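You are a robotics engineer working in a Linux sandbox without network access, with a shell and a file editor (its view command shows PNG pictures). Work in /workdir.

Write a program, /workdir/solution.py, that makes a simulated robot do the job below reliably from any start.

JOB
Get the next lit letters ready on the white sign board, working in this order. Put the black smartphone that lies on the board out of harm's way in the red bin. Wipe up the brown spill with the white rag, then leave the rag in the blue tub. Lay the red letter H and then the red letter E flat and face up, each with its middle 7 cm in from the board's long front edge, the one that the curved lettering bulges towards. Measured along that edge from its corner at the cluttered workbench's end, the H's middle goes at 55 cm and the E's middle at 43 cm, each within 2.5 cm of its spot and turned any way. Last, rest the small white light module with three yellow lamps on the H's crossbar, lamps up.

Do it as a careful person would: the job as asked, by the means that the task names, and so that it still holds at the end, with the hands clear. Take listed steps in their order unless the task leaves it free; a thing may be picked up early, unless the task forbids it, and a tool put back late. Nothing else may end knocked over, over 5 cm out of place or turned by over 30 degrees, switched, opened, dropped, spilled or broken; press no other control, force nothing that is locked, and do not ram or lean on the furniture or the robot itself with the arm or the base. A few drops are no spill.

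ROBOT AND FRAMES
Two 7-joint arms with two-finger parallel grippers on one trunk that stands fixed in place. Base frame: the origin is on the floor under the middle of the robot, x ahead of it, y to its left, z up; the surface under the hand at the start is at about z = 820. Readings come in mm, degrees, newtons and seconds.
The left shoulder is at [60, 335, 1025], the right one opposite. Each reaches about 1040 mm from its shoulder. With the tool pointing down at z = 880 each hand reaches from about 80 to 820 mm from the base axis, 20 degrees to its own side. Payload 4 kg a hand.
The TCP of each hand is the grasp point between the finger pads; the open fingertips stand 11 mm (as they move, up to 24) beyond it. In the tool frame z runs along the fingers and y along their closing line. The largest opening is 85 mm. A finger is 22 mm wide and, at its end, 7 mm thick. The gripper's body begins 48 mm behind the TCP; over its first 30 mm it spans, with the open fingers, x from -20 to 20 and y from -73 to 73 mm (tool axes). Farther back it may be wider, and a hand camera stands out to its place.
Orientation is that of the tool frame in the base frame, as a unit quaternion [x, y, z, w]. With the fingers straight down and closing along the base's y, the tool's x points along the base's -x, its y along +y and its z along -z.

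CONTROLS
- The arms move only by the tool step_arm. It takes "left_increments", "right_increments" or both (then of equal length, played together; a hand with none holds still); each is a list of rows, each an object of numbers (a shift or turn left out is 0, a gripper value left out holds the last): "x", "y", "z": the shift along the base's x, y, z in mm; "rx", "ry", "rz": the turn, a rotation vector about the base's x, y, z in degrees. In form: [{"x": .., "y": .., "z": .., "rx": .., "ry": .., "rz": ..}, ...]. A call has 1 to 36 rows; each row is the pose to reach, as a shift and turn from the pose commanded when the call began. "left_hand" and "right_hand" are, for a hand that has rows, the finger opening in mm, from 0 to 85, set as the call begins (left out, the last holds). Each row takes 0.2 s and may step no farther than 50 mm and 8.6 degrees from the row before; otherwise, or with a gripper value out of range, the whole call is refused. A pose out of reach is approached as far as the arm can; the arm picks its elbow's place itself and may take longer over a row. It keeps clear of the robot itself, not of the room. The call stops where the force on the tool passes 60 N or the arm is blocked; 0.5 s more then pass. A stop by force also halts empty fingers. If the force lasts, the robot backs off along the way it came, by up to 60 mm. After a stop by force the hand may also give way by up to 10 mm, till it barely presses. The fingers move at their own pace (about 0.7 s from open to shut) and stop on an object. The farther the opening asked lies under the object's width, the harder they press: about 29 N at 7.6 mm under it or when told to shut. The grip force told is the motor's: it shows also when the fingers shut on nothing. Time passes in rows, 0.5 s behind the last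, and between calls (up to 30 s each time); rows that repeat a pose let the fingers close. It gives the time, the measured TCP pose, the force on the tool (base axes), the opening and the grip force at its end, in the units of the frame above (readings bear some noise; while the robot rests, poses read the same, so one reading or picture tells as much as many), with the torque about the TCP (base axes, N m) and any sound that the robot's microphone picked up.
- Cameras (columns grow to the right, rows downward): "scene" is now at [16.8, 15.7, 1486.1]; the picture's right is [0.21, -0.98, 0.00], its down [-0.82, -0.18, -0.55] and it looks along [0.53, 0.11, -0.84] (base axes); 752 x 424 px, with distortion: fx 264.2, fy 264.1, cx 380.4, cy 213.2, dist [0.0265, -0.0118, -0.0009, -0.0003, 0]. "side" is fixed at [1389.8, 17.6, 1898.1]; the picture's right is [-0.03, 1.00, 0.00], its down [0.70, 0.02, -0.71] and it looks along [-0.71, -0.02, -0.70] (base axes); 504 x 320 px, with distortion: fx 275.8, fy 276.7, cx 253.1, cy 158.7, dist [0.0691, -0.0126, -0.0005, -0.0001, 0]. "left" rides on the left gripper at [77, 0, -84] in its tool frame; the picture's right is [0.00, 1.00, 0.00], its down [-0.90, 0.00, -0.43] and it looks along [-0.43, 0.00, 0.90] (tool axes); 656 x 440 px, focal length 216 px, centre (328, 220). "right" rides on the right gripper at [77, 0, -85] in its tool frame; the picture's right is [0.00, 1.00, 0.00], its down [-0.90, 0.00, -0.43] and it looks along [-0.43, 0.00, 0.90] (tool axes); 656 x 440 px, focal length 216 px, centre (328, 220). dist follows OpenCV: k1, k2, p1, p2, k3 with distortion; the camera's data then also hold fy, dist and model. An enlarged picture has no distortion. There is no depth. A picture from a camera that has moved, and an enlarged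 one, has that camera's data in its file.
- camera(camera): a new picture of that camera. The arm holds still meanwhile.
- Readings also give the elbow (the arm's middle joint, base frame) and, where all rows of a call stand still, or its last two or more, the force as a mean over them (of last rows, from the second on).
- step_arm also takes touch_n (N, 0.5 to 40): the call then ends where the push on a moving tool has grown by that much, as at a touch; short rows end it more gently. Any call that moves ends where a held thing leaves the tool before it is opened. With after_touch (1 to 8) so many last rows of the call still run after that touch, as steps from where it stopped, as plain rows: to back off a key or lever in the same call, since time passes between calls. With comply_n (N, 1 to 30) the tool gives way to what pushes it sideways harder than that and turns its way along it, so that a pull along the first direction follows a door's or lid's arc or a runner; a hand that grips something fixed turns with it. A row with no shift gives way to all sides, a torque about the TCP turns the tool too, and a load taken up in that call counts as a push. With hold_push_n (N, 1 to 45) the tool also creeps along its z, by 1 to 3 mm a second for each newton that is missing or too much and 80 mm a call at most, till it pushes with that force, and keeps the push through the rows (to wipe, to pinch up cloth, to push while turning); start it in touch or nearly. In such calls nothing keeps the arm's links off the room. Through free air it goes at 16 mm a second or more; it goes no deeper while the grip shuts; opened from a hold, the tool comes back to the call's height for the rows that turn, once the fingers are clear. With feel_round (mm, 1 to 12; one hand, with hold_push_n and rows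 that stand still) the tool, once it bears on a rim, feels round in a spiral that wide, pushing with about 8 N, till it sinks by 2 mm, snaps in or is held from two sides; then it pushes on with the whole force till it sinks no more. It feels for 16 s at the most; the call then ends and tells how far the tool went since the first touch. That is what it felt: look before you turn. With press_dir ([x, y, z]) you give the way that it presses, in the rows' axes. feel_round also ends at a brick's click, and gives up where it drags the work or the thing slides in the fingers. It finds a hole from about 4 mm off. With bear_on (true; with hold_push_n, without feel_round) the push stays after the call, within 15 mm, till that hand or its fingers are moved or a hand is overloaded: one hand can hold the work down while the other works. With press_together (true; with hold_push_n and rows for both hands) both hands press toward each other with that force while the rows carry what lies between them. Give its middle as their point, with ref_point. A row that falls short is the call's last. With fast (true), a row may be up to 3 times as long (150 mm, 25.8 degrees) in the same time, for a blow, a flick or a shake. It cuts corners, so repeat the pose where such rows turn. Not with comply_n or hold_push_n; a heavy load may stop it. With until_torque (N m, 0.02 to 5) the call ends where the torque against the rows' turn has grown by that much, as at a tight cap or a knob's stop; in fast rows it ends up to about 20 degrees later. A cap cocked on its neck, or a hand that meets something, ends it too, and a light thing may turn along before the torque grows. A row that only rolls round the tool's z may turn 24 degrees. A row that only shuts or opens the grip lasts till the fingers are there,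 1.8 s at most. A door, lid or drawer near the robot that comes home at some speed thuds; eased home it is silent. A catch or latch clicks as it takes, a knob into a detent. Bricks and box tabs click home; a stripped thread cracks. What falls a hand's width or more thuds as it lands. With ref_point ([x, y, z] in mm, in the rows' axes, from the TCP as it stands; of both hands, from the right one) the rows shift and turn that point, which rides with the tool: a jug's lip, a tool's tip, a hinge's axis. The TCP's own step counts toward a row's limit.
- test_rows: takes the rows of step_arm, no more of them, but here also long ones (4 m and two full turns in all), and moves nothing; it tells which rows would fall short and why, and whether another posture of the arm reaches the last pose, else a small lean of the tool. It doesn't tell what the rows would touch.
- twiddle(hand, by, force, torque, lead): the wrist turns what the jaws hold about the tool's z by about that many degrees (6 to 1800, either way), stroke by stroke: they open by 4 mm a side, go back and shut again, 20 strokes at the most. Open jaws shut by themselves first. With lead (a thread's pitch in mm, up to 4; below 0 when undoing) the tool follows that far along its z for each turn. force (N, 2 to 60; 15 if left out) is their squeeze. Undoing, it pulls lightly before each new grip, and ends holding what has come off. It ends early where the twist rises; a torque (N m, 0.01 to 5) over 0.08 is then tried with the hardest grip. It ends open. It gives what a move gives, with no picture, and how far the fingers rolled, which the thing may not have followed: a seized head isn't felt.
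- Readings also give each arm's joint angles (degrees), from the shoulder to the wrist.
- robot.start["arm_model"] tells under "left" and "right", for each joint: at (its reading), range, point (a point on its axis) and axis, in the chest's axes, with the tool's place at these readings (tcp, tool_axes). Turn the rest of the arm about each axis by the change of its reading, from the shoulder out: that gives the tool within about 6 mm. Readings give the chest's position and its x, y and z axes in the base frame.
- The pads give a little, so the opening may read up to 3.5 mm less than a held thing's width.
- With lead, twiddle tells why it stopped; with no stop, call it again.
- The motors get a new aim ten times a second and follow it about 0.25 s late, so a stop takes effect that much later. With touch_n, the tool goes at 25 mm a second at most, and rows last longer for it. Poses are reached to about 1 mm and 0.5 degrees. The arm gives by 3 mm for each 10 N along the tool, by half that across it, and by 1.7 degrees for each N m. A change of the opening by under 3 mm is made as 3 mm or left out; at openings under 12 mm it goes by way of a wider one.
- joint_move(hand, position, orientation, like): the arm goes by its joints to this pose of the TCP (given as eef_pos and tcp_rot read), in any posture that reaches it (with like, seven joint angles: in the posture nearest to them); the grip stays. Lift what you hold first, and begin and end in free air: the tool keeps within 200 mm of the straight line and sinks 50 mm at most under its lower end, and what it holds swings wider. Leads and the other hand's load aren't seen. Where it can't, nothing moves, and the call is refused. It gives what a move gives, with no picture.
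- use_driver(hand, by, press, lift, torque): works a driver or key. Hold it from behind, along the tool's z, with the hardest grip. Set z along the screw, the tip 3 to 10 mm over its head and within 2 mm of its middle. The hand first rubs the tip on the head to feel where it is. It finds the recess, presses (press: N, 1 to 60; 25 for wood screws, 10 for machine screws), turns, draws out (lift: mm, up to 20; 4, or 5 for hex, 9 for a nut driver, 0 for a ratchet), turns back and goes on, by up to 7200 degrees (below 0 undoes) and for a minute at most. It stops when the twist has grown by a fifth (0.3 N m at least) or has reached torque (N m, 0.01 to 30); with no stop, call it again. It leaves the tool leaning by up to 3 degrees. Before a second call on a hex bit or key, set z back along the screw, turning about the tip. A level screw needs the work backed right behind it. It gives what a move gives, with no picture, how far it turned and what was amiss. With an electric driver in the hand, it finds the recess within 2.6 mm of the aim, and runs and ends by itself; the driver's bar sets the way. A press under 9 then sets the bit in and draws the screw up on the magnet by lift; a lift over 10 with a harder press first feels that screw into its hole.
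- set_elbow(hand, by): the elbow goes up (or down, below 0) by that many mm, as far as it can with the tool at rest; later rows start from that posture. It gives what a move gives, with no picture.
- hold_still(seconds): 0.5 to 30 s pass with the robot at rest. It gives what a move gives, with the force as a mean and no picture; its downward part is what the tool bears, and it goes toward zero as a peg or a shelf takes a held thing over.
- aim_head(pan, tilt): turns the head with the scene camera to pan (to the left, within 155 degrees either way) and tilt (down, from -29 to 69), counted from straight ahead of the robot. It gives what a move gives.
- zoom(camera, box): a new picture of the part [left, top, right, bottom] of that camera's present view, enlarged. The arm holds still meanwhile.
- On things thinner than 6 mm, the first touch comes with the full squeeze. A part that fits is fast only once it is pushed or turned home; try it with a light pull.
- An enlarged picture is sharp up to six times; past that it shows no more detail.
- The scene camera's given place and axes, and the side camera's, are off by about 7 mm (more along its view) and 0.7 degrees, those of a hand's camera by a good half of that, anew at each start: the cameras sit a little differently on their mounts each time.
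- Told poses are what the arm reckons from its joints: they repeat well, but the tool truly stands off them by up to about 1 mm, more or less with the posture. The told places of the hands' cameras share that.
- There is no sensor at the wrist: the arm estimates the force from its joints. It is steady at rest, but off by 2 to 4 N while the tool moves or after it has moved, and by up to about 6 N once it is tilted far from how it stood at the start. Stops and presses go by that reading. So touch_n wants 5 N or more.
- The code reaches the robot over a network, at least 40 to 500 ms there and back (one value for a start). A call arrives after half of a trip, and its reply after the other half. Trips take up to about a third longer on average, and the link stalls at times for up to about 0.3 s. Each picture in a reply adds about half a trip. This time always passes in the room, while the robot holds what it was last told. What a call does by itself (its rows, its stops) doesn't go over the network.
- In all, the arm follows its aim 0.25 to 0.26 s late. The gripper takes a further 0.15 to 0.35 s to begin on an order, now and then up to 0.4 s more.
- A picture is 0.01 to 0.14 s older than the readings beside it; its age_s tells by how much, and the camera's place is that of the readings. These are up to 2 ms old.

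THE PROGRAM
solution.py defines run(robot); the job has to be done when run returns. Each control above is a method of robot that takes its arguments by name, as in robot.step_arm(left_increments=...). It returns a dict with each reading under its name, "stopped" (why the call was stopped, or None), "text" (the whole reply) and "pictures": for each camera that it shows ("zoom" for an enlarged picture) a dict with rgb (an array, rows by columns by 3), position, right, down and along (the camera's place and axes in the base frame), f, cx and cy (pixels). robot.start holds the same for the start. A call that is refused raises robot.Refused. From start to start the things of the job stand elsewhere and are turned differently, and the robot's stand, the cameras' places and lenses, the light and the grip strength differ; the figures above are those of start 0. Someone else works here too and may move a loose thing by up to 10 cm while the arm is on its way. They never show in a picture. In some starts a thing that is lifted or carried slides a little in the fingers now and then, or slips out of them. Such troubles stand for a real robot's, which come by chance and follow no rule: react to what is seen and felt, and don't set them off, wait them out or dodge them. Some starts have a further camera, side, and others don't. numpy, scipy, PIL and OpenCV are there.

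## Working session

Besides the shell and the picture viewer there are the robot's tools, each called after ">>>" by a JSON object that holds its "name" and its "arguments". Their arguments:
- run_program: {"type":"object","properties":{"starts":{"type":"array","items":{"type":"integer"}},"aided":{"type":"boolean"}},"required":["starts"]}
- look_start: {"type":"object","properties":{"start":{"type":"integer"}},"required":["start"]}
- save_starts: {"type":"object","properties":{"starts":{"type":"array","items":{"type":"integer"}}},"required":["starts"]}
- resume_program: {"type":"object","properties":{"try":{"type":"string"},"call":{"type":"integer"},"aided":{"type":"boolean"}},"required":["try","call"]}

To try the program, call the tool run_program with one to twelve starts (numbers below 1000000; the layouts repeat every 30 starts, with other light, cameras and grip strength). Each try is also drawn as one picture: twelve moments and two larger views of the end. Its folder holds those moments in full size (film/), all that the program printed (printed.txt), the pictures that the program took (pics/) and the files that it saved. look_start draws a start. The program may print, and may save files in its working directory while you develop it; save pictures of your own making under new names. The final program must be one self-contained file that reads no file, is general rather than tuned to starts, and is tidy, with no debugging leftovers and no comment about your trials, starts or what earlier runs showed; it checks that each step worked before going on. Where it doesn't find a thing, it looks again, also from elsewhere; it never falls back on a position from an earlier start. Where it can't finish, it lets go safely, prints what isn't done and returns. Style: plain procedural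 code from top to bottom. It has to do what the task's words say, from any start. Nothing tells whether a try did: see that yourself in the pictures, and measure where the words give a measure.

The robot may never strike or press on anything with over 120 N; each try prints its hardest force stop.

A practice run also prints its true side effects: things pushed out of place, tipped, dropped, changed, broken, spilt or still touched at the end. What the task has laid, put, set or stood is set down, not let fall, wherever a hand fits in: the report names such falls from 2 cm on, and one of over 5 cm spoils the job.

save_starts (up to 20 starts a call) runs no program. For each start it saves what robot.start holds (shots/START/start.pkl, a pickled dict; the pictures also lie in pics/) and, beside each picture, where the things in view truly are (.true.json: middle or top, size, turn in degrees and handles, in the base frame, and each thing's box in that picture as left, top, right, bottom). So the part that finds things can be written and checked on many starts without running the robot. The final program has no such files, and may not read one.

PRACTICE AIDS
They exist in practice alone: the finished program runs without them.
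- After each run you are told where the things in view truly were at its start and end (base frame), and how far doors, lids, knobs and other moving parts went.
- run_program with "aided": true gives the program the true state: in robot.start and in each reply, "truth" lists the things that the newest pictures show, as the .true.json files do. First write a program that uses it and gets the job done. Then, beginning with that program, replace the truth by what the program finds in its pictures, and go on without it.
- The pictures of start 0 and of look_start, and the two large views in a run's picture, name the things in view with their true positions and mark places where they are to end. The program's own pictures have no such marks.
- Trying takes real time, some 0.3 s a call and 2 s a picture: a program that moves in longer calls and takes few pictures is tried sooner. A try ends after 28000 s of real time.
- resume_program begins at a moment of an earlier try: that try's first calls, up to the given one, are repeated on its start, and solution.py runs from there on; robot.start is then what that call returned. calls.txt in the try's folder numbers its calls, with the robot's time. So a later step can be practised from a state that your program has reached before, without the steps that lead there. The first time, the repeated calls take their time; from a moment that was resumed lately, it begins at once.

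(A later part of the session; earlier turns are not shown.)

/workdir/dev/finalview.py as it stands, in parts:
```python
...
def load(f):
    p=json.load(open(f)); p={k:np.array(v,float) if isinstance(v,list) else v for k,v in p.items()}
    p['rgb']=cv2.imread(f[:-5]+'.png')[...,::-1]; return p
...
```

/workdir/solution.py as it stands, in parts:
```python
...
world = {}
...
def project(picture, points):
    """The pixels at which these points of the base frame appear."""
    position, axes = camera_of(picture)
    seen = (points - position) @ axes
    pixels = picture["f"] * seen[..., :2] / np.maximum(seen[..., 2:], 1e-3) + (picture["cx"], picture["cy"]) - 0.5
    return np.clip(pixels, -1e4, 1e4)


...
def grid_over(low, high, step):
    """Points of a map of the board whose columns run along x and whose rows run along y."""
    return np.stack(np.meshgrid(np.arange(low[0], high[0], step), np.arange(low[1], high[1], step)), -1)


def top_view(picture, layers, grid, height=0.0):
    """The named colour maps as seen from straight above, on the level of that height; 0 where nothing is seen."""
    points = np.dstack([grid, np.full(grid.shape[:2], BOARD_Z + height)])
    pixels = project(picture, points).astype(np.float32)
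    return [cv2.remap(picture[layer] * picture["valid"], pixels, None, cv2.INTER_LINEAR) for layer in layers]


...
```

View /workdir/dev/m1.png

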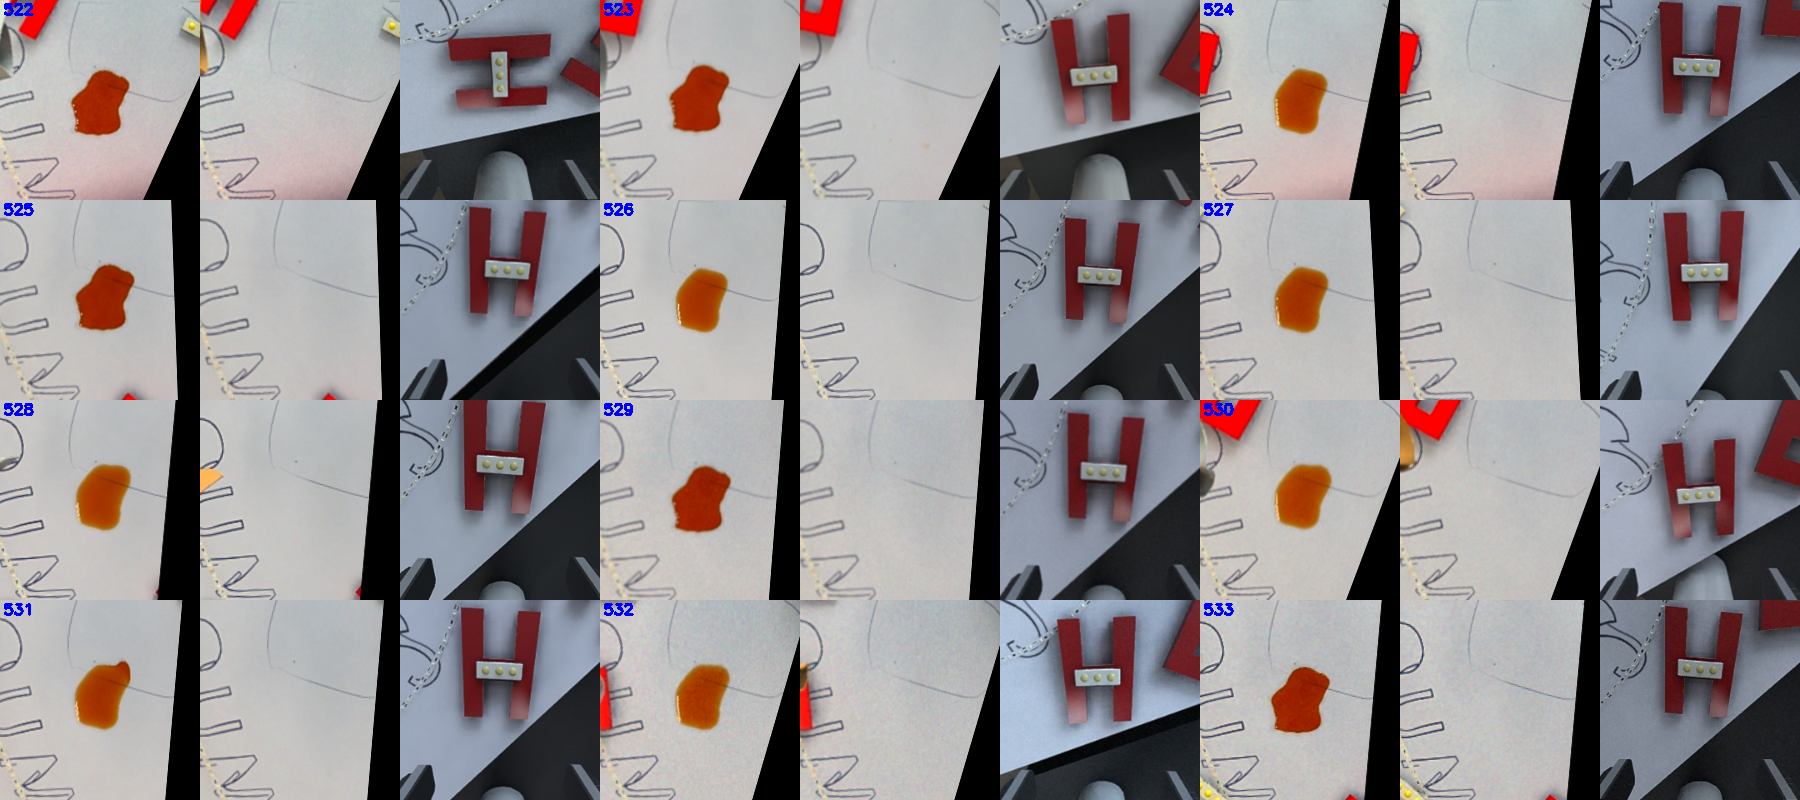

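>>> {"name": "run_program", "arguments": {"starts": [534,535,536,537,538,539,540,541,542,543,544,545]}}

```text
start 534: the program ran to its end; ended at 332 s after 178 calls; force stops 0; side effects: none; picture: runs/041_start534/film.png
truly, at the start (base frame, mm): black smartphone middle [623.0, 483.0, 825.0], turned -86.0 degrees; parts bin middle [498.0, 727.0, 884.0], turned 90.0 degrees; white rag middle [505.0, 248.0, 827.0], its own corners [[437.0, 243.0, 822.0], [458.0, 218.0, 821.0], [540.0, 191.0, 821.0], [508.0, 189.0, 827.0]], 52% lying open; blue plastic tub middle [670.0, 240.0, 843.0], turned -90.0 degrees; red letter h middle [259.0, 541.0, 825.0], turned -90.0 degrees; sign board top [590.0, 300.0, 820.0], turned -90.0 degrees; red letter e middle [229.0, 384.0, 825.0], turned -90.0 degrees; light module middle [385.0, 309.0, 822.0], turned -82.0 degrees; blue backing liner middle [485.0, 10.0, 829.0], its own corners [[412.0, 21.0, 826.0], [830.0, 146.0, 823.0], [830.0, 146.0, 829.0], [411.0, 17.0, 822.0]], 99% lying open; self-adhesive light strip middle [484.0, 10.0, 829.0], its own corners [[452.0, 5.0, 821.0], [831.0, 145.0, 823.0], [831.0, 145.0, 829.0], [451.0, 1.0, 821.0]], 98% lying open; curled blue liner scrap middle [355.0, -19.0, 834.0], its own corners [[388.0, -92.0, 837.0], [385.0, 11.0, 829.0], [389.0, 13.0, 827.0], [388.0, -87.0, 837.0]], 66% lying open
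truly, at the end (base frame, mm): black smartphone middle [503.0, 729.0, 830.0], turned -90.0 degrees; parts bin middle [498.0, 729.0, 884.0], turned 90.0 degrees; white rag middle [670.0, 246.0, 836.0], its own corners [[611.0, 243.0, 852.0], [623.0, 230.0, 826.0], [690.0, 206.0, 825.0], [673.0, 204.0, 825.0]], 29% lying open; blue plastic tub middle [670.0, 240.0, 843.0], turned -90.0 degrees; red letter h middle [249.0, 242.0, 826.0], turned -120.0 degrees; sign board top [590.0, 300.0, 820.0], turned -90.0 degrees; red letter e middle [249.0, 122.0, 825.0], turned -140.0 degrees; light module middle [249.0, 244.0, 833.0], turned 60.0 degrees; curled blue liner scrap middle [355.0, -19.0, 834.0], its own corners [[388.0, -92.0, 837.0], [385.0, 11.0, 829.0], [389.0, 13.0, 827.0], [388.0, -87.0, 837.0]], 66% lying open; self-adhesive light strip middle [484.0, 10.0, 829.0], its own corners [[452.0, 5.0, 821.0], [831.0, 145.0, 823.0], [831.0, 145.0, 829.0], [451.0, 1.0, 821.0]], 98% lying open; blue backing liner middle [485.0, 10.0, 829.0], its own corners [[412.0, 21.0, 826.0], [830.0, 146.0, 823.0], [830.0, 146.0, 829.0], [411.0, 17.0, 822.0]], 99% lying open
truly, parts that move: black smartphone side button slides from 0 (shut) to 1 (open) mm: -0 at the start, -0 to -0 on the way, -0 at the end
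The job is done.

start 535: the program ran to its end; ended at 463 s after 250 calls; force stops 0; side effects: none; picture: runs/041_start535/film.png
truly, at the start (base frame, mm): black smartphone middle [685.0, 390.0, 825.0], turned 88.0 degrees; parts bin middle [777.0, 665.0, 882.0], turned 86.0 degrees; white rag middle [505.0, 248.0, 827.0], its own corners [[437.0, 243.0, 822.0], [458.0, 218.0, 821.0], [540.0, 191.0, 821.0], [508.0, 189.0, 827.0]], 52% lying open; blue plastic tub middle [670.0, 240.0, 843.0], turned -90.0 degrees; red letter h middle [282.0, 744.0, 825.0], turned -90.0 degrees; sign board top [590.0, 300.0, 820.0], turned -90.0 degrees; red letter e middle [261.0, 511.0, 825.0], turned -90.0 degrees; light module middle [295.0, 579.0, 822.0], turned 114.0 degrees; curled blue liner scrap middle [355.0, -19.0, 834.0], its own corners [[388.0, -92.0, 837.0], [385.0, 11.0, 829.0], [389.0, 13.0, 827.0], [388.0, -87.0, 837.0]], 66% lying open; self-adhesive light strip middle [484.0, 10.0, 829.0], its own corners [[452.0, 5.0, 821.0], [831.0, 145.0, 823.0], [831.0, 145.0, 829.0], [451.0, 0.0, 821.0]], 98% lying open; blue backing liner middle [485.0, 10.0, 829.0], its own corners [[412.0, 21.0, 826.0], [830.0, 146.0, 823.0], [830.0, 146.0, 829.0], [411.0, 17.0, 822.0]], 99% lying open
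truly, at the end (base frame, mm): black smartphone middle [785.0, 669.0, 829.0], turned 85.0 degrees; parts bin middle [778.0, 666.0, 882.0], turned 86.0 degrees; white rag middle [668.0, 237.0, 839.0], its own corners [[610.0, 232.0, 856.0], [623.0, 220.0, 831.0], [702.0, 220.0, 824.0], [676.0, 212.0, 824.0]], 27% lying open; blue plastic tub middle [670.0, 240.0, 843.0], turned -90.0 degrees; red letter h middle [249.0, 240.0, 826.0], turned -120.0 degrees; sign board top [590.0, 300.0, 820.0], turned -90.0 degrees; red letter e middle [247.0, 120.0, 825.0], turned -140.0 degrees; light module middle [247.0, 240.0, 833.0], turned 60.0 degrees; curled blue liner scrap middle [355.0, -19.0, 834.0], its own corners [[388.0, -92.0, 837.0], [385.0, 11.0, 829.0], [389.0, 13.0, 827.0], [388.0, -87.0, 837.0]], 66% lying open; self-adhesive light strip middle [484.0, 10.0, 829.0], its own corners [[452.0, 5.0, 821.0], [831.0, 145.0, 823.0], [831.0, 145.0, 829.0], [451.0, 0.0, 821.0]], 98% lying open; blue backing liner middle [485.0, 10.0, 829.0], its own corners [[412.0, 21.0, 826.0], [830.0, 146.0, 823.0], [830.0, 146.0, 829.0], [411.0, 17.0, 822.0]], 99% lying open
truly, parts that move: black smartphone side button slides from 0 (shut) to 1 (open) mm: -0 at the start, -0 to -0 on the way, -0 at the end
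Trouble: the H is no longer in the fingers.
Trouble: the H is no longer in the fingers.
Trouble: the module is no longer in the fingers.
The job is done.

start 536: the program ran to its end; ended at 388 s after 192 calls; force stops 0; side effects: none; picture: runs/041_start536/film.png
truly, at the start (base frame, mm): black smartphone middle [695.0, 494.0, 825.0], turned 26.0 degrees; parts bin middle [594.0, 785.0, 883.0], turned -145.0 degrees; white rag middle [505.0, 248.0, 827.0], its own corners [[437.0, 243.0, 822.0], [458.0, 218.0, 821.0], [540.0, 191.0, 821.0], [508.0, 189.0, 827.0]], 52% lying open; blue plastic tub middle [670.0, 240.0, 843.0], turned -90.0 degrees; red letter h middle [316.0, 620.0, 825.0], turned -90.0 degrees; sign board top [590.0, 300.0, 820.0], turned -90.0 degrees; red letter e middle [258.0, 510.0, 825.0], turned -90.0 degrees; light module middle [292.0, 370.0, 823.0], turned -94.0 degrees; curled blue liner scrap middle [355.0, -19.0, 834.0], its own corners [[388.0, -92.0, 837.0], [385.0, 11.0, 829.0], [389.0, 13.0, 827.0], [388.0, -87.0, 837.0]], 66% lying open; self-adhesive light strip middle [484.0, 10.0, 829.0], its own corners [[452.0, 5.0, 821.0], [831.0, 145.0, 823.0], [831.0, 145.0, 829.0], [451.0, 1.0, 821.0]], 98% lying open; blue backing liner middle [485.0, 10.0, 829.0], its own corners [[412.0, 21.0, 826.0], [830.0, 146.0, 823.0], [830.0, 146.0, 829.0], [411.0, 17.0, 822.0]], 99% lying open
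truly, at the end (base frame, mm): black smartphone middle [593.0, 789.0, 830.0], turned -145.0 degrees; parts bin middle [595.0, 786.0, 883.0], turned -145.0 degrees; white rag middle [669.0, 245.0, 836.0], its own corners [[615.0, 238.0, 832.0], [627.0, 222.0, 824.0], [706.0, 220.0, 824.0], [681.0, 213.0, 824.0]], 28% lying open; blue plastic tub middle [670.0, 240.0, 843.0], turned -90.0 degrees; red letter h middle [247.0, 241.0, 826.0], turned -120.0 degrees; sign board top [590.0, 300.0, 820.0], turned -90.0 degrees; red letter e middle [248.0, 121.0, 825.0], turned -140.0 degrees; light module middle [248.0, 240.0, 833.0], turned -120.0 degrees; curled blue liner scrap middle [355.0, -19.0, 834.0], its own corners [[388.0, -92.0, 837.0], [385.0, 11.0, 829.0], [389.0, 13.0, 827.0], [388.0, -87.0, 837.0]], 66% lying open; self-adhesive light strip middle [484.0, 10.0, 829.0], its own corners [[452.0, 5.0, 821.0], [831.0, 145.0, 823.0], [831.0, 145.0, 829.0], [451.0, 1.0, 821.0]], 98% lying open; blue backing liner middle [485.0, 10.0, 829.0], its own corners [[412.0, 21.0, 826.0], [830.0, 146.0, 823.0], [830.0, 146.0, 829.0], [411.0, 17.0, 822.0]], 99% lying open
truly, parts that move: black smartphone side button slides from 0 (shut) to 1 (open) mm: -0 at the start, -0 to -0 on the way, -0 at the end
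The job is done.

start 537: the program ran to its end; ended at 422 s after 180 calls; force stops 0; side effects: none; picture: runs/041_start537/film.png
truly, at the start (base frame, mm): black smartphone middle [658.0, 430.0, 825.0], turned -146.0 degrees; parts bin middle [689.0, 723.0, 883.0], turned -163.0 degrees; white rag middle [505.0, 148.0, 827.0], its own corners [[437.0, 143.0, 822.0], [458.0, 118.0, 821.0], [540.0, 91.0, 821.0], [508.0, 89.0, 827.0]], 52% lying open; blue plastic tub middle [677.0, 200.0, 843.0], turned 134.0 degrees; red letter h middle [291.0, 579.0, 825.0], turned -90.0 degrees; sign board top [590.0, 200.0, 820.0], turned -90.0 degrees; red letter e middle [238.0, 455.0, 825.0], turned -90.0 degrees; light module middle [335.0, 256.0, 822.0], turned 47.0 degrees; curled blue liner scrap middle [355.0, -119.0, 834.0], its own corners [[388.0, -192.0, 837.0], [385.0, -89.0, 829.0], [389.0, -87.0, 827.0], [388.0, -187.0, 837.0]], 66% lying open; self-adhesive light strip middle [484.0, -90.0, 829.0], its own corners [[452.0, -95.0, 821.0], [831.0, 45.0, 823.0], [831.0, 45.0, 829.0], [451.0, -100.0, 821.0]], 98% lying open; blue backing liner middle [485.0, -90.0, 829.0], its own corners [[412.0, -79.0, 826.0], [830.0, 46.0, 823.0], [830.0, 46.0, 829.0], [411.0, -83.0, 822.0]], 99% lying open
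truly, at the end (base frame, mm): black smartphone middle [695.0, 724.0, 830.0], turned 17.0 degrees; parts bin middle [690.0, 724.0, 883.0], turned -163.0 degrees; white rag middle [676.0, 203.0, 837.0], its own corners [[624.0, 184.0, 832.0], [648.0, 171.0, 825.0], [711.0, 172.0, 824.0], [702.0, 172.0, 827.0]], 28% lying open; blue plastic tub middle [677.0, 200.0, 843.0], turned 134.0 degrees; red letter h middle [249.0, 140.0, 825.0], turned -140.0 degrees; sign board top [590.0, 200.0, 820.0], turned -90.0 degrees; red letter e middle [249.0, 20.0, 825.0], turned -130.0 degrees; light module middle [249.0, 139.0, 832.0], turned 40.0 degrees; curled blue liner scrap middle [355.0, -119.0, 834.0], its own corners [[388.0, -192.0, 837.0], [385.0, -89.0, 829.0], [389.0, -87.0, 827.0], [388.0, -187.0, 837.0]], 66% lying open; self-adhesive light strip middle [484.0, -90.0, 829.0], its own corners [[452.0, -95.0, 821.0], [831.0, 45.0, 823.0], [831.0, 45.0, 829.0], [451.0, -100.0, 821.0]], 98% lying open; blue backing liner middle [485.0, -90.0, 829.0], its own corners [[412.0, -79.0, 826.0], [830.0, 46.0, 823.0], [830.0, 46.0, 829.0], [411.0, -83.0, 822.0]], 99% lying open
truly, parts that move: black smartphone side button slides from 0 (shut) to 1 (open) mm: -0 at the start, -0 to -0 on the way, -0 at the end
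The job is done.

start 538: the program ran to its end; ended at 382 s after 182 calls; force stops 0; side effects: none; picture: runs/041_start538/film.png
truly, at the start (base frame, mm): black smartphone middle [719.0, 445.0, 825.0], turned -166.0 degrees; parts bin middle [657.0, 718.0, 883.0], turned 48.0 degrees; white rag middle [555.0, 248.0, 827.0], its own corners [[487.0, 243.0, 822.0], [508.0, 218.0, 821.0], [590.0, 191.0, 821.0], [558.0, 189.0, 827.0]], 52% lying open; blue plastic tub middle [720.0, 240.0, 843.0], turned -90.0 degrees; red letter h middle [347.0, 563.0, 825.0], turned -90.0 degrees; sign board top [640.0, 300.0, 820.0], turned -90.0 degrees; red letter e middle [311.0, 382.0, 826.0], turned -90.0 degrees; light module middle [460.0, 207.0, 822.0], turned -61.0 degrees; curled blue liner scrap middle [405.0, -19.0, 834.0], its own corners [[438.0, -92.0, 837.0], [435.0, 11.0, 829.0], [439.0, 13.0, 827.0], [438.0, -87.0, 837.0]], 66% lying open; self-adhesive light strip middle [534.0, 10.0, 829.0], its own corners [[502.0, 5.0, 821.0], [881.0, 145.0, 823.0], [881.0, 145.0, 829.0], [501.0, 0.0, 821.0]], 98% lying open; blue backing liner middle [535.0, 10.0, 829.0], its own corners [[462.0, 21.0, 826.0], [880.0, 146.0, 823.0], [880.0, 146.0, 829.0], [461.0, 17.0, 822.0]], 99% lying open
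truly, at the end (base frame, mm): black smartphone middle [658.0, 718.0, 829.0], turned -132.0 degrees; parts bin middle [656.0, 717.0, 883.0], turned 48.0 degrees; white rag middle [718.0, 235.0, 840.0], its own corners [[656.0, 229.0, 866.0], [674.0, 226.0, 832.0], [745.0, 210.0, 824.0], [725.0, 209.0, 825.0]], 25% lying open; blue plastic tub middle [720.0, 240.0, 843.0], turned -90.0 degrees; red letter h middle [299.0, 240.0, 826.0], turned -110.0 degrees; sign board top [640.0, 300.0, 820.0], turned -90.0 degrees; red letter e middle [299.0, 119.0, 825.0], turned -130.0 degrees; light module middle [298.0, 239.0, 833.0], turned -110.0 degrees; curled blue liner scrap middle [405.0, -19.0, 834.0], its own corners [[438.0, -92.0, 837.0], [435.0, 11.0, 829.0], [439.0, 13.0, 827.0], [438.0, -87.0, 837.0]], 66% lying open; self-adhesive light strip middle [534.0, 10.0, 829.0], its own corners [[502.0, 5.0, 821.0], [881.0, 145.0, 823.0], [881.0, 145.0, 829.0], [501.0, 0.0, 821.0]], 98% lying open; blue backing liner middle [535.0, 10.0, 829.0], its own corners [[462.0, 21.0, 826.0], [880.0, 146.0, 823.0], [880.0, 146.0, 829.0], [461.0, 17.0, 822.0]], 99% lying open
truly, parts that move: black smartphone side button slides from 0 (shut) to 1 (open) mm: -0 at the start, -0 to -0 on the way, -0 at the end
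The job is done.

start 539: the program ran to its end; ended at 399 s after 198 calls; force stops 0; side effects: none; picture: runs/041_start539/film.png
truly, at the start (base frame, mm): black smartphone middle [642.0, 509.0, 825.0], turned 84.0 degrees; parts bin middle [671.0, 876.0, 883.0], turned 173.0 degrees; white rag middle [505.0, 298.0, 827.0], its own corners [[437.0, 293.0, 822.0], [458.0, 268.0, 821.0], [540.0, 241.0, 821.0], [508.0, 239.0, 827.0]], 52% lying open; blue plastic tub middle [670.0, 290.0, 843.0], turned -90.0 degrees; red letter h middle [263.0, 620.0, 825.0], turned -90.0 degrees; sign board top [590.0, 350.0, 820.0], turned -90.0 degrees; red letter e middle [221.0, 511.0, 825.0], turned -90.0 degrees; light module middle [218.0, 407.0, 822.0], turned -134.0 degrees; curled blue liner scrap middle [355.0, 31.0, 834.0], its own corners [[388.0, -42.0, 837.0], [385.0, 61.0, 829.0], [389.0, 63.0, 827.0], [388.0, -37.0, 837.0]], 66% lying open; blue backing liner middle [485.0, 60.0, 829.0], its own corners [[412.0, 71.0, 826.0], [830.0, 196.0, 823.0], [830.0, 196.0, 829.0], [411.0, 67.0, 822.0]], 99% lying open; self-adhesive light strip middle [484.0, 60.0, 829.0], its own corners [[452.0, 55.0, 821.0], [831.0, 195.0, 823.0], [831.0, 195.0, 829.0], [451.0, 50.0, 821.0]], 98% lying open
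truly, at the end (base frame, mm): black smartphone middle [677.0, 882.0, 830.0], turned 173.0 degrees; parts bin middle [672.0, 877.0, 883.0], turned 173.0 degrees; white rag middle [669.0, 300.0, 837.0], its own corners [[611.0, 306.0, 860.0], [623.0, 290.0, 837.0], [693.0, 263.0, 837.0], [673.0, 265.0, 824.0]], 27% lying open; blue plastic tub middle [670.0, 290.0, 843.0], turned -90.0 degrees; red letter h middle [249.0, 288.0, 826.0], turned -100.0 degrees; sign board top [590.0, 350.0, 820.0], turned -90.0 degrees; red letter e middle [247.0, 168.0, 825.0], turned -130.0 degrees; light module middle [247.0, 286.0, 833.0], turned 80.0 degrees; curled blue liner scrap middle [355.0, 31.0, 834.0], its own corners [[388.0, -42.0, 837.0], [385.0, 61.0, 829.0], [389.0, 63.0, 827.0], [388.0, -37.0, 837.0]], 66% lying open; self-adhesive light strip middle [484.0, 60.0, 829.0], its own corners [[452.0, 55.0, 821.0], [831.0, 195.0, 823.0], [831.0, 195.0, 829.0], [451.0, 50.0, 821.0]], 98% lying open; blue backing liner middle [485.0, 60.0, 829.0], its own corners [[412.0, 71.0, 826.0], [830.0, 196.0, 823.0], [830.0, 196.0, 829.0], [411.0, 67.0, 822.0]], 99% lying open
truly, parts that move: black smartphone side button slides from 0 (shut) to 1 (open) mm: -0 at the start, -0 to -0 on the way, -0 at the end
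The job is done.

start 540: the program ran to its end; ended at 370 s after 198 calls; force stops 0; side effects: none; picture: runs/041_start540/film.png
truly, at the start (base frame, mm): black smartphone middle [625.0, 476.0, 825.0], turned 41.0 degrees; parts bin middle [569.0, 820.0, 884.0], turned 100.0 degrees; white rag middle [505.0, 248.0, 827.0], its own corners [[437.0, 243.0, 822.0], [458.0, 218.0, 821.0], [540.0, 191.0, 821.0], [508.0, 189.0, 827.0]], 52% lying open; blue plastic tub middle [670.0, 240.0, 843.0], turned -90.0 degrees; red letter h middle [319.0, 612.0, 825.0], turned -90.0 degrees; sign board top [590.0, 300.0, 820.0], turned -90.0 degrees; red letter e middle [261.0, 531.0, 825.0], turned -90.0 degrees; light module middle [314.0, 389.0, 824.0], turned -167.0 degrees; curled blue liner scrap middle [355.0, -19.0, 834.0], its own corners [[388.0, -92.0, 837.0], [385.0, 11.0, 829.0], [389.0, 13.0, 827.0], [388.0, -87.0, 837.0]], 66% lying open; self-adhesive light strip middle [484.0, 10.0, 829.0], its own corners [[452.0, 5.0, 821.0], [831.0, 145.0, 823.0], [831.0, 145.0, 829.0], [451.0, 1.0, 821.0]], 98% lying open; blue backing liner middle [485.0, 10.0, 829.0], its own corners [[412.0, 21.0, 826.0], [830.0, 146.0, 823.0], [830.0, 146.0, 829.0], [411.0, 17.0, 822.0]], 99% lying open
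truly, at the end (base frame, mm): black smartphone middle [570.0, 822.0, 830.0], turned 99.0 degrees; parts bin middle [569.0, 821.0, 884.0], turned 100.0 degrees; white rag middle [672.0, 251.0, 834.0], its own corners [[614.0, 258.0, 848.0], [623.0, 241.0, 826.0], [705.0, 216.0, 827.0], [669.0, 211.0, 824.0]], 29% lying open; blue plastic tub middle [670.0, 240.0, 843.0], turned -90.0 degrees; red letter h middle [248.0, 240.0, 826.0], turned -120.0 degrees; sign board top [590.0, 300.0, 820.0], turned -90.0 degrees; red letter e middle [249.0, 120.0, 825.0], turned -140.0 degrees; light module middle [247.0, 240.0, 833.0], turned -120.0 degrees; curled blue liner scrap middle [355.0, -19.0, 834.0], its own corners [[388.0, -92.0, 837.0], [385.0, 11.0, 829.0], [389.0, 13.0, 827.0], [388.0, -87.0, 837.0]], 66% lying open; self-adhesive light strip middle [484.0, 10.0, 829.0], its own corners [[452.0, 5.0, 821.0], [831.0, 145.0, 823.0], [831.0, 145.0, 829.0], [451.0, 1.0, 821.0]], 98% lying open; blue backing liner middle [485.0, 10.0, 829.0], its own corners [[412.0, 21.0, 826.0], [830.0, 146.0, 823.0], [830.0, 146.0, 829.0], [411.0, 17.0, 822.0]], 99% lying open
truly, parts that move: black smartphone side button slides from 0 (shut) to 1 (open) mm: -0 at the start, -0 to -0 on the way, -0 at the end
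The job is done.

start 541: the program ran to its end; ended at 394 s after 180 calls; force stops 0; side effects: none; picture: runs/041_start541/film.png
truly, at the start (base frame, mm): black smartphone middle [642.0, 385.0, 825.0], turned 86.0 degrees; parts bin middle [682.0, 753.0, 882.0], turned 128.0 degrees; white rag middle [505.0, 248.0, 827.0], its own corners [[437.0, 243.0, 822.0], [458.0, 218.0, 821.0], [540.0, 191.0, 821.0], [508.0, 189.0, 827.0]], 52% lying open; blue plastic tub middle [670.0, 240.0, 843.0], turned -90.0 degrees; red letter h middle [272.0, 676.0, 825.0], turned -90.0 degrees; sign board top [590.0, 300.0, 820.0], turned -90.0 degrees; red letter e middle [237.0, 381.0, 825.0], turned -90.0 degrees; light module middle [331.0, 581.0, 822.0], turned -5.0 degrees; curled blue liner scrap middle [355.0, -19.0, 834.0], its own corners [[388.0, -92.0, 837.0], [385.0, 11.0, 829.0], [389.0, 13.0, 827.0], [388.0, -87.0, 837.0]], 66% lying open; blue backing liner middle [485.0, 10.0, 829.0], its own corners [[412.0, 21.0, 826.0], [830.0, 146.0, 823.0], [830.0, 146.0, 829.0], [411.0, 17.0, 822.0]], 99% lying open; self-adhesive light strip middle [484.0, 10.0, 829.0], its own corners [[452.0, 5.0, 821.0], [831.0, 145.0, 823.0], [831.0, 145.0, 829.0], [451.0, 0.0, 821.0]], 98% lying open
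truly, at the end (base frame, mm): black smartphone middle [680.0, 754.0, 829.0], turned 128.0 degrees; parts bin middle [681.0, 755.0, 883.0], turned 129.0 degrees; white rag middle [671.0, 242.0, 837.0], its own corners [[611.0, 245.0, 851.0], [626.0, 227.0, 827.0], [692.0, 223.0, 825.0], [673.0, 202.0, 825.0]], 27% lying open; blue plastic tub middle [670.0, 240.0, 843.0], turned -90.0 degrees; red letter h middle [249.0, 242.0, 826.0], turned -120.0 degrees; sign board top [590.0, 300.0, 820.0], turned -90.0 degrees; red letter e middle [248.0, 122.0, 825.0], turned -140.0 degrees; light module middle [249.0, 243.0, 833.0], turned 60.0 degrees; curled blue liner scrap middle [355.0, -19.0, 834.0], its own corners [[388.0, -92.0, 837.0], [385.0, 11.0, 829.0], [389.0, 13.0, 827.0], [388.0, -87.0, 837.0]], 66% lying open; self-adhesive light strip middle [484.0, 10.0, 829.0], its own corners [[452.0, 5.0, 821.0], [831.0, 145.0, 823.0], [831.0, 145.0, 829.0], [451.0, 0.0, 821.0]], 98% lying open; blue backing liner middle [485.0, 10.0, 829.0], its own corners [[412.0, 21.0, 826.0], [830.0, 146.0, 823.0], [830.0, 146.0, 829.0], [411.0, 17.0, 822.0]], 99% lying open
truly, parts that move: black smartphone side button slides from 0 (shut) to 1 (open) mm: -0 at the start, -0 to -0 on the way, -0 at the end
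The job is done.

start 542: the program ran to its end; ended at 397 s after 177 calls; force stops 0; side effects: none; picture: runs/041_start542/film.png
truly, at the start (base frame, mm): black smartphone middle [699.0, 496.0, 825.0], turned -118.0 degrees; parts bin middle [637.0, 738.0, 882.0], turned 130.0 degrees; white rag middle [555.0, 298.0, 827.0], its own corners [[487.0, 293.0, 822.0], [508.0, 268.0, 821.0], [590.0, 241.0, 821.0], [558.0, 239.0, 827.0]], 52% lying open; blue plastic tub middle [728.0, 342.0, 843.0], turned 90.0 degrees; red letter h middle [319.0, 645.0, 825.0], turned -90.0 degrees; sign board top [640.0, 350.0, 820.0], turned -90.0 degrees; red letter e middle [298.0, 468.0, 825.0], turned -90.0 degrees; light module middle [557.0, 382.0, 822.0], turned -55.0 degrees; curled blue liner scrap middle [405.0, 31.0, 834.0], its own corners [[438.0, -42.0, 837.0], [435.0, 61.0, 829.0], [439.0, 63.0, 827.0], [438.0, -37.0, 837.0]], 66% lying open; self-adhesive light strip middle [534.0, 60.0, 829.0], its own corners [[502.0, 55.0, 821.0], [881.0, 195.0, 823.0], [881.0, 195.0, 829.0], [501.0, 50.0, 821.0]], 98% lying open; blue backing liner middle [535.0, 60.0, 829.0], its own corners [[462.0, 71.0, 826.0], [880.0, 196.0, 823.0], [880.0, 196.0, 829.0], [461.0, 67.0, 822.0]], 99% lying open
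truly, at the end (base frame, mm): black smartphone middle [638.0, 736.0, 829.0], turned -50.0 degrees; parts bin middle [638.0, 737.0, 883.0], turned 130.0 degrees; white rag middle [725.0, 345.0, 836.0], its own corners [[671.0, 324.0, 851.0], [689.0, 317.0, 825.0], [764.0, 328.0, 830.0], [744.0, 315.0, 825.0]], 29% lying open; blue plastic tub middle [728.0, 342.0, 843.0], turned 90.0 degrees; red letter h middle [299.0, 288.0, 826.0], turned -100.0 degrees; sign board top [640.0, 350.0, 820.0], turned -90.0 degrees; red letter e middle [299.0, 168.0, 825.0], turned -120.0 degrees; light module middle [298.0, 289.0, 833.0], turned -101.0 degrees; curled blue liner scrap middle [405.0, 31.0, 834.0], its own corners [[438.0, -42.0, 837.0], [435.0, 61.0, 829.0], [439.0, 63.0, 827.0], [438.0, -37.0, 837.0]], 66% lying open; self-adhesive light strip middle [534.0, 60.0, 829.0], its own corners [[502.0, 55.0, 821.0], [881.0, 195.0, 823.0], [881.0, 195.0, 829.0], [501.0, 50.0, 821.0]], 98% lying open; blue backing liner middle [535.0, 60.0, 829.0], its own corners [[462.0, 71.0, 826.0], [880.0, 196.0, 823.0], [880.0, 196.0, 829.0], [461.0, 67.0, 822.0]], 99% lying open
truly, parts that move: black smartphone side button slides from 0 (shut) to 1 (open) mm: -0 at the start, -0 to -0 on the way, -0 at the end
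The job is done.

start 543: the program ran to its end; ended at 796 s after 351 calls; force stops 0; side effects: none; picture: runs/041_start543/film.png
truly, at the start (base frame, mm): black smartphone middle [702.0, 438.0, 825.0], turned 34.0 degrees; parts bin middle [628.0, 725.0, 882.0], turned -38.0 degrees; white rag middle [505.0, 248.0, 827.0], its own corners [[437.0, 243.0, 822.0], [458.0, 218.0, 821.0], [540.0, 191.0, 821.0], [508.0, 189.0, 827.0]], 52% lying open; blue plastic tub middle [670.0, 240.0, 843.0], turned -90.0 degrees; red letter h middle [280.0, 671.0, 825.0], turned -90.0 degrees; sign board top [590.0, 300.0, 820.0], turned -90.0 degrees; red letter e middle [226.0, 429.0, 825.0], turned -90.0 degrees; light module middle [319.0, 490.0, 822.0], turned 118.0 degrees; curled blue liner scrap middle [355.0, -19.0, 834.0], its own corners [[388.0, -92.0, 837.0], [385.0, 11.0, 829.0], [389.0, 13.0, 827.0], [388.0, -87.0, 837.0]], 66% lying open; blue backing liner middle [485.0, 10.0, 829.0], its own corners [[412.0, 21.0, 826.0], [830.0, 146.0, 823.0], [830.0, 146.0, 829.0], [411.0, 17.0, 822.0]], 99% lying open; self-adhesive light strip middle [484.0, 10.0, 829.0], its own corners [[452.0, 5.0, 821.0], [831.0, 145.0, 823.0], [831.0, 145.0, 829.0], [451.0, 1.0, 821.0]], 98% lying open
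truly, at the end (base frame, mm): black smartphone middle [612.0, 708.0, 829.0], turned 142.0 degrees; parts bin middle [627.0, 726.0, 883.0], turned -38.0 degrees; white rag middle [668.0, 237.0, 836.0], its own corners [[612.0, 224.0, 854.0], [626.0, 214.0, 824.0], [694.0, 222.0, 824.0], [683.0, 200.0, 828.0]], 29% lying open; blue plastic tub middle [670.0, 240.0, 843.0], turned -90.0 degrees; red letter h middle [338.0, 351.0, 835.0], turned -107.0 degrees; sign board top [590.0, 300.0, 820.0], turned -90.0 degrees; red letter e middle [371.0, 338.0, 825.0], turned -72.0 degrees; light module middle [319.0, 490.0, 822.0], turned 118.0 degrees; curled blue liner scrap middle [355.0, -19.0, 834.0], its own corners [[388.0, -92.0, 837.0], [385.0, 11.0, 829.0], [389.0, 13.0, 827.0], [388.0, -87.0, 837.0]], 66% lying open; self-adhesive light strip middle [484.0, 10.0, 829.0], its own corners [[452.0, 5.0, 821.0], [831.0, 145.0, 823.0], [831.0, 145.0, 829.0], [451.0, 1.0, 821.0]], 98% lying open; blue backing liner middle [485.0, 10.0, 829.0], its own corners [[412.0, 21.0, 826.0], [830.0, 146.0, 823.0], [830.0, 146.0, 829.0], [411.0, 17.0, 822.0]], 99% lying open
truly, parts that move: black smartphone side button slides from 0 (shut) to 1 (open) mm: -0 at the start, -0 to -0 on the way, -0 at the end
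Trouble: the H is no longer in the fingers.
Trouble: the E is nowhere to be seen.
Trouble: the E is nowhere to be seen.
Trouble: the E is nowhere to be seen.
Trouble: the E is nowhere to be seen.
Trouble: the E is nowhere to be seen.
Trouble: the E is nowhere to be seen.
Trouble: the E is nowhere to be seen.
Trouble: the E is nowhere to be seen.
Trouble: the E is nowhere to be seen.
Not done: lay the H; lay the E; rest the module on the H.

start 544: the program ran to its end; ended at 340 s after 169 calls; force stops 0; side effects: none; picture: runs/041_start544/film.png
truly, at the start (base frame, mm): black smartphone middle [697.0, 455.0, 825.0], turned -111.0 degrees; parts bin middle [511.0, 724.0, 883.0], turned -136.0 degrees; white rag middle [505.0, 298.0, 827.0], its own corners [[437.0, 293.0, 822.0], [458.0, 268.0, 821.0], [540.0, 241.0, 821.0], [508.0, 239.0, 827.0]], 52% lying open; blue plastic tub middle [656.0, 286.0, 843.0], turned -173.0 degrees; red letter h middle [267.0, 843.0, 825.0], turned -90.0 degrees; sign board top [590.0, 350.0, 820.0], turned -90.0 degrees; red letter e middle [240.0, 571.0, 825.0], turned -90.0 degrees; light module middle [391.0, 222.0, 822.0], turned -38.0 degrees; curled blue liner scrap middle [355.0, 31.0, 834.0], its own corners [[388.0, -42.0, 837.0], [385.0, 61.0, 829.0], [389.0, 63.0, 827.0], [388.0, -37.0, 837.0]], 66% lying open; blue backing liner middle [485.0, 60.0, 829.0], its own corners [[412.0, 71.0, 826.0], [830.0, 196.0, 823.0], [830.0, 196.0, 829.0], [411.0, 67.0, 822.0]], 99% lying open; self-adhesive light strip middle [484.0, 60.0, 829.0], its own corners [[452.0, 55.0, 821.0], [831.0, 195.0, 823.0], [831.0, 195.0, 829.0], [451.0, 50.0, 821.0]], 98% lying open
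truly, at the end (base frame, mm): black smartphone middle [503.0, 728.0, 830.0], turned 45.0 degrees; parts bin middle [509.0, 722.0, 883.0], turned -135.0 degrees; white rag middle [658.0, 284.0, 835.0], its own corners [[613.0, 269.0, 824.0], [616.0, 259.0, 828.0], [671.0, 265.0, 824.0], [664.0, 258.0, 824.0]], 27% lying open; blue plastic tub middle [656.0, 286.0, 843.0], turned -173.0 degrees; red letter h middle [249.0, 288.0, 826.0], turned -100.0 degrees; sign board top [590.0, 350.0, 820.0], turned -90.0 degrees; red letter e middle [249.0, 168.0, 825.0], turned -130.0 degrees; light module middle [247.0, 287.0, 833.0], turned -100.0 degrees; curled blue liner scrap middle [355.0, 31.0, 834.0], its own corners [[388.0, -42.0, 837.0], [385.0, 61.0, 829.0], [389.0, 63.0, 827.0], [388.0, -37.0, 837.0]], 66% lying open; self-adhesive light strip middle [484.0, 60.0, 829.0], its own corners [[452.0, 55.0, 821.0], [831.0, 195.0, 823.0], [831.0, 195.0, 829.0], [451.0, 50.0, 821.0]], 98% lying open; blue backing liner middle [485.0, 60.0, 829.0], its own corners [[412.0, 71.0, 826.0], [830.0, 196.0, 823.0], [830.0, 196.0, 829.0], [411.0, 67.0, 822.0]], 99% lying open
truly, parts that move: black smartphone side button slides from 0 (shut) to 1 (open) mm: -0 at the start, -0 to -0 on the way, -0 at the end
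The job is done.

start 545: the program ran to its end; ended at 443 s after 220 calls; force stops 0; side effects: none; picture: runs/041_start545/film.png
truly, at the start (base frame, mm): black smartphone middle [680.0, 368.0, 825.0], turned -153.0 degrees; parts bin middle [698.0, 730.0, 883.0], turned -44.0 degrees; white rag middle [505.0, 148.0, 827.0], its own corners [[437.0, 143.0, 822.0], [458.0, 118.0, 821.0], [540.0, 91.0, 821.0], [508.0, 89.0, 827.0]], 52% lying open; blue plastic tub middle [670.0, 140.0, 843.0], turned -90.0 degrees; red letter h middle [279.0, 505.0, 825.0], turned -90.0 degrees; sign board top [590.0, 200.0, 820.0], turned -90.0 degrees; red letter e middle [251.0, 424.0, 825.0], turned -90.0 degrees; light module middle [238.0, 273.0, 822.0], turned 96.0 degrees; curled blue liner scrap middle [355.0, -119.0, 834.0], its own corners [[388.0, -192.0, 837.0], [385.0, -89.0, 829.0], [389.0, -87.0, 827.0], [388.0, -187.0, 837.0]], 66% lying open; self-adhesive light strip middle [484.0, -90.0, 829.0], its own corners [[452.0, -95.0, 821.0], [831.0, 45.0, 823.0], [831.0, 45.0, 829.0], [451.0, -100.0, 821.0]], 98% lying open; blue backing liner middle [485.0, -90.0, 829.0], its own corners [[412.0, -79.0, 826.0], [830.0, 46.0, 823.0], [830.0, 46.0, 829.0], [411.0, -83.0, 822.0]], 99% lying open
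truly, at the end (base frame, mm): black smartphone middle [689.0, 718.0, 830.0], turned -43.0 degrees; parts bin middle [698.0, 730.0, 883.0], turned -44.0 degrees; white rag middle [668.0, 139.0, 837.0], its own corners [[618.0, 118.0, 839.0], [647.0, 107.0, 824.0], [714.0, 119.0, 824.0], [697.0, 112.0, 826.0]], 26% lying open; blue plastic tub middle [670.0, 140.0, 843.0], turned -90.0 degrees; red letter h middle [249.0, 140.0, 825.0], turned -140.0 degrees; sign board top [590.0, 200.0, 820.0], turned -90.0 degrees; red letter e middle [249.0, 19.0, 825.0], turned 110.0 degrees; light module middle [249.0, 138.0, 832.0], turned -139.0 degrees; curled blue liner scrap middle [355.0, -119.0, 834.0], its own corners [[388.0, -192.0, 837.0], [385.0, -89.0, 829.0], [389.0, -87.0, 827.0], [388.0, -187.0, 837.0]], 66% lying open; self-adhesive light strip middle [484.0, -90.0, 829.0], its own corners [[452.0, -95.0, 821.0], [831.0, 45.0, 823.0], [831.0, 45.0, 829.0], [451.0, -100.0, 821.0]], 98% lying open; blue backing liner middle [485.0, -90.0, 829.0], its own corners [[412.0, -79.0, 826.0], [830.0, 46.0, 823.0], [830.0, 46.0, 829.0], [411.0, -83.0, 822.0]], 99% lying open
truly, parts that move: black smartphone side button slides from 0 (shut) to 1 (open) mm: -0 at the start, -0 to -0 on the way, -0 at the end
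Trouble: the H is no longer in the fingers.
Trouble: the E is no longer in the fingers.
Trouble: the E is no longer in the fingers.
The job is done.
```

```bash
cd /workdir/dev; cat > lobe.py <<'EOF'
import sys, glob, json, numpy as np, cv2
sys.dont_write_bytecode=True
sys.path.insert(0,'/workdir')
import solution as S
S.world['mount']=np.zeros(6)
mid=np.array([468,369.]); g=S.grid_over(mid-110,mid+110,1.1); ims=[]
for f in sorted(glob.glob('/workdir/runs/040_start531/pics/*_left.json'))[:42]:
    p=json.load(open(f)); p={k:np.array(v,float) if isinstance(v,list) else v for k,v in p.items()}
    rgb=cv2.imread(f[:-5]+'.png'); p['valid']=np.ones((440,656),np.float32)
    u,v=S.project(p,np.array([[*mid,820.]]))[0]
    if not(20<u<636 and 10<v<290): continue
    im=np.dstack([S.top_view(dict(p,c=rgb[...,k].astype(np.float32)),('c',),g)[0] for k in range(3)]).astype(np.uint8)
    im=cv2.resize(im,(160,160)); cv2.putText(im,f.split('/')[-1][:3],(3,14),0,.5,(0,0,255),2); ims.append(im)
while len(ims)%9: ims.append(np.zeros_like(ims[0]))
cv2.imwrite('m2.png',np.vstack([np.hstack(ims[i:i+9]) for i in range(0,len(ims),9)]))
EOF
python3 lobe.py
```

```text
(no output)
```

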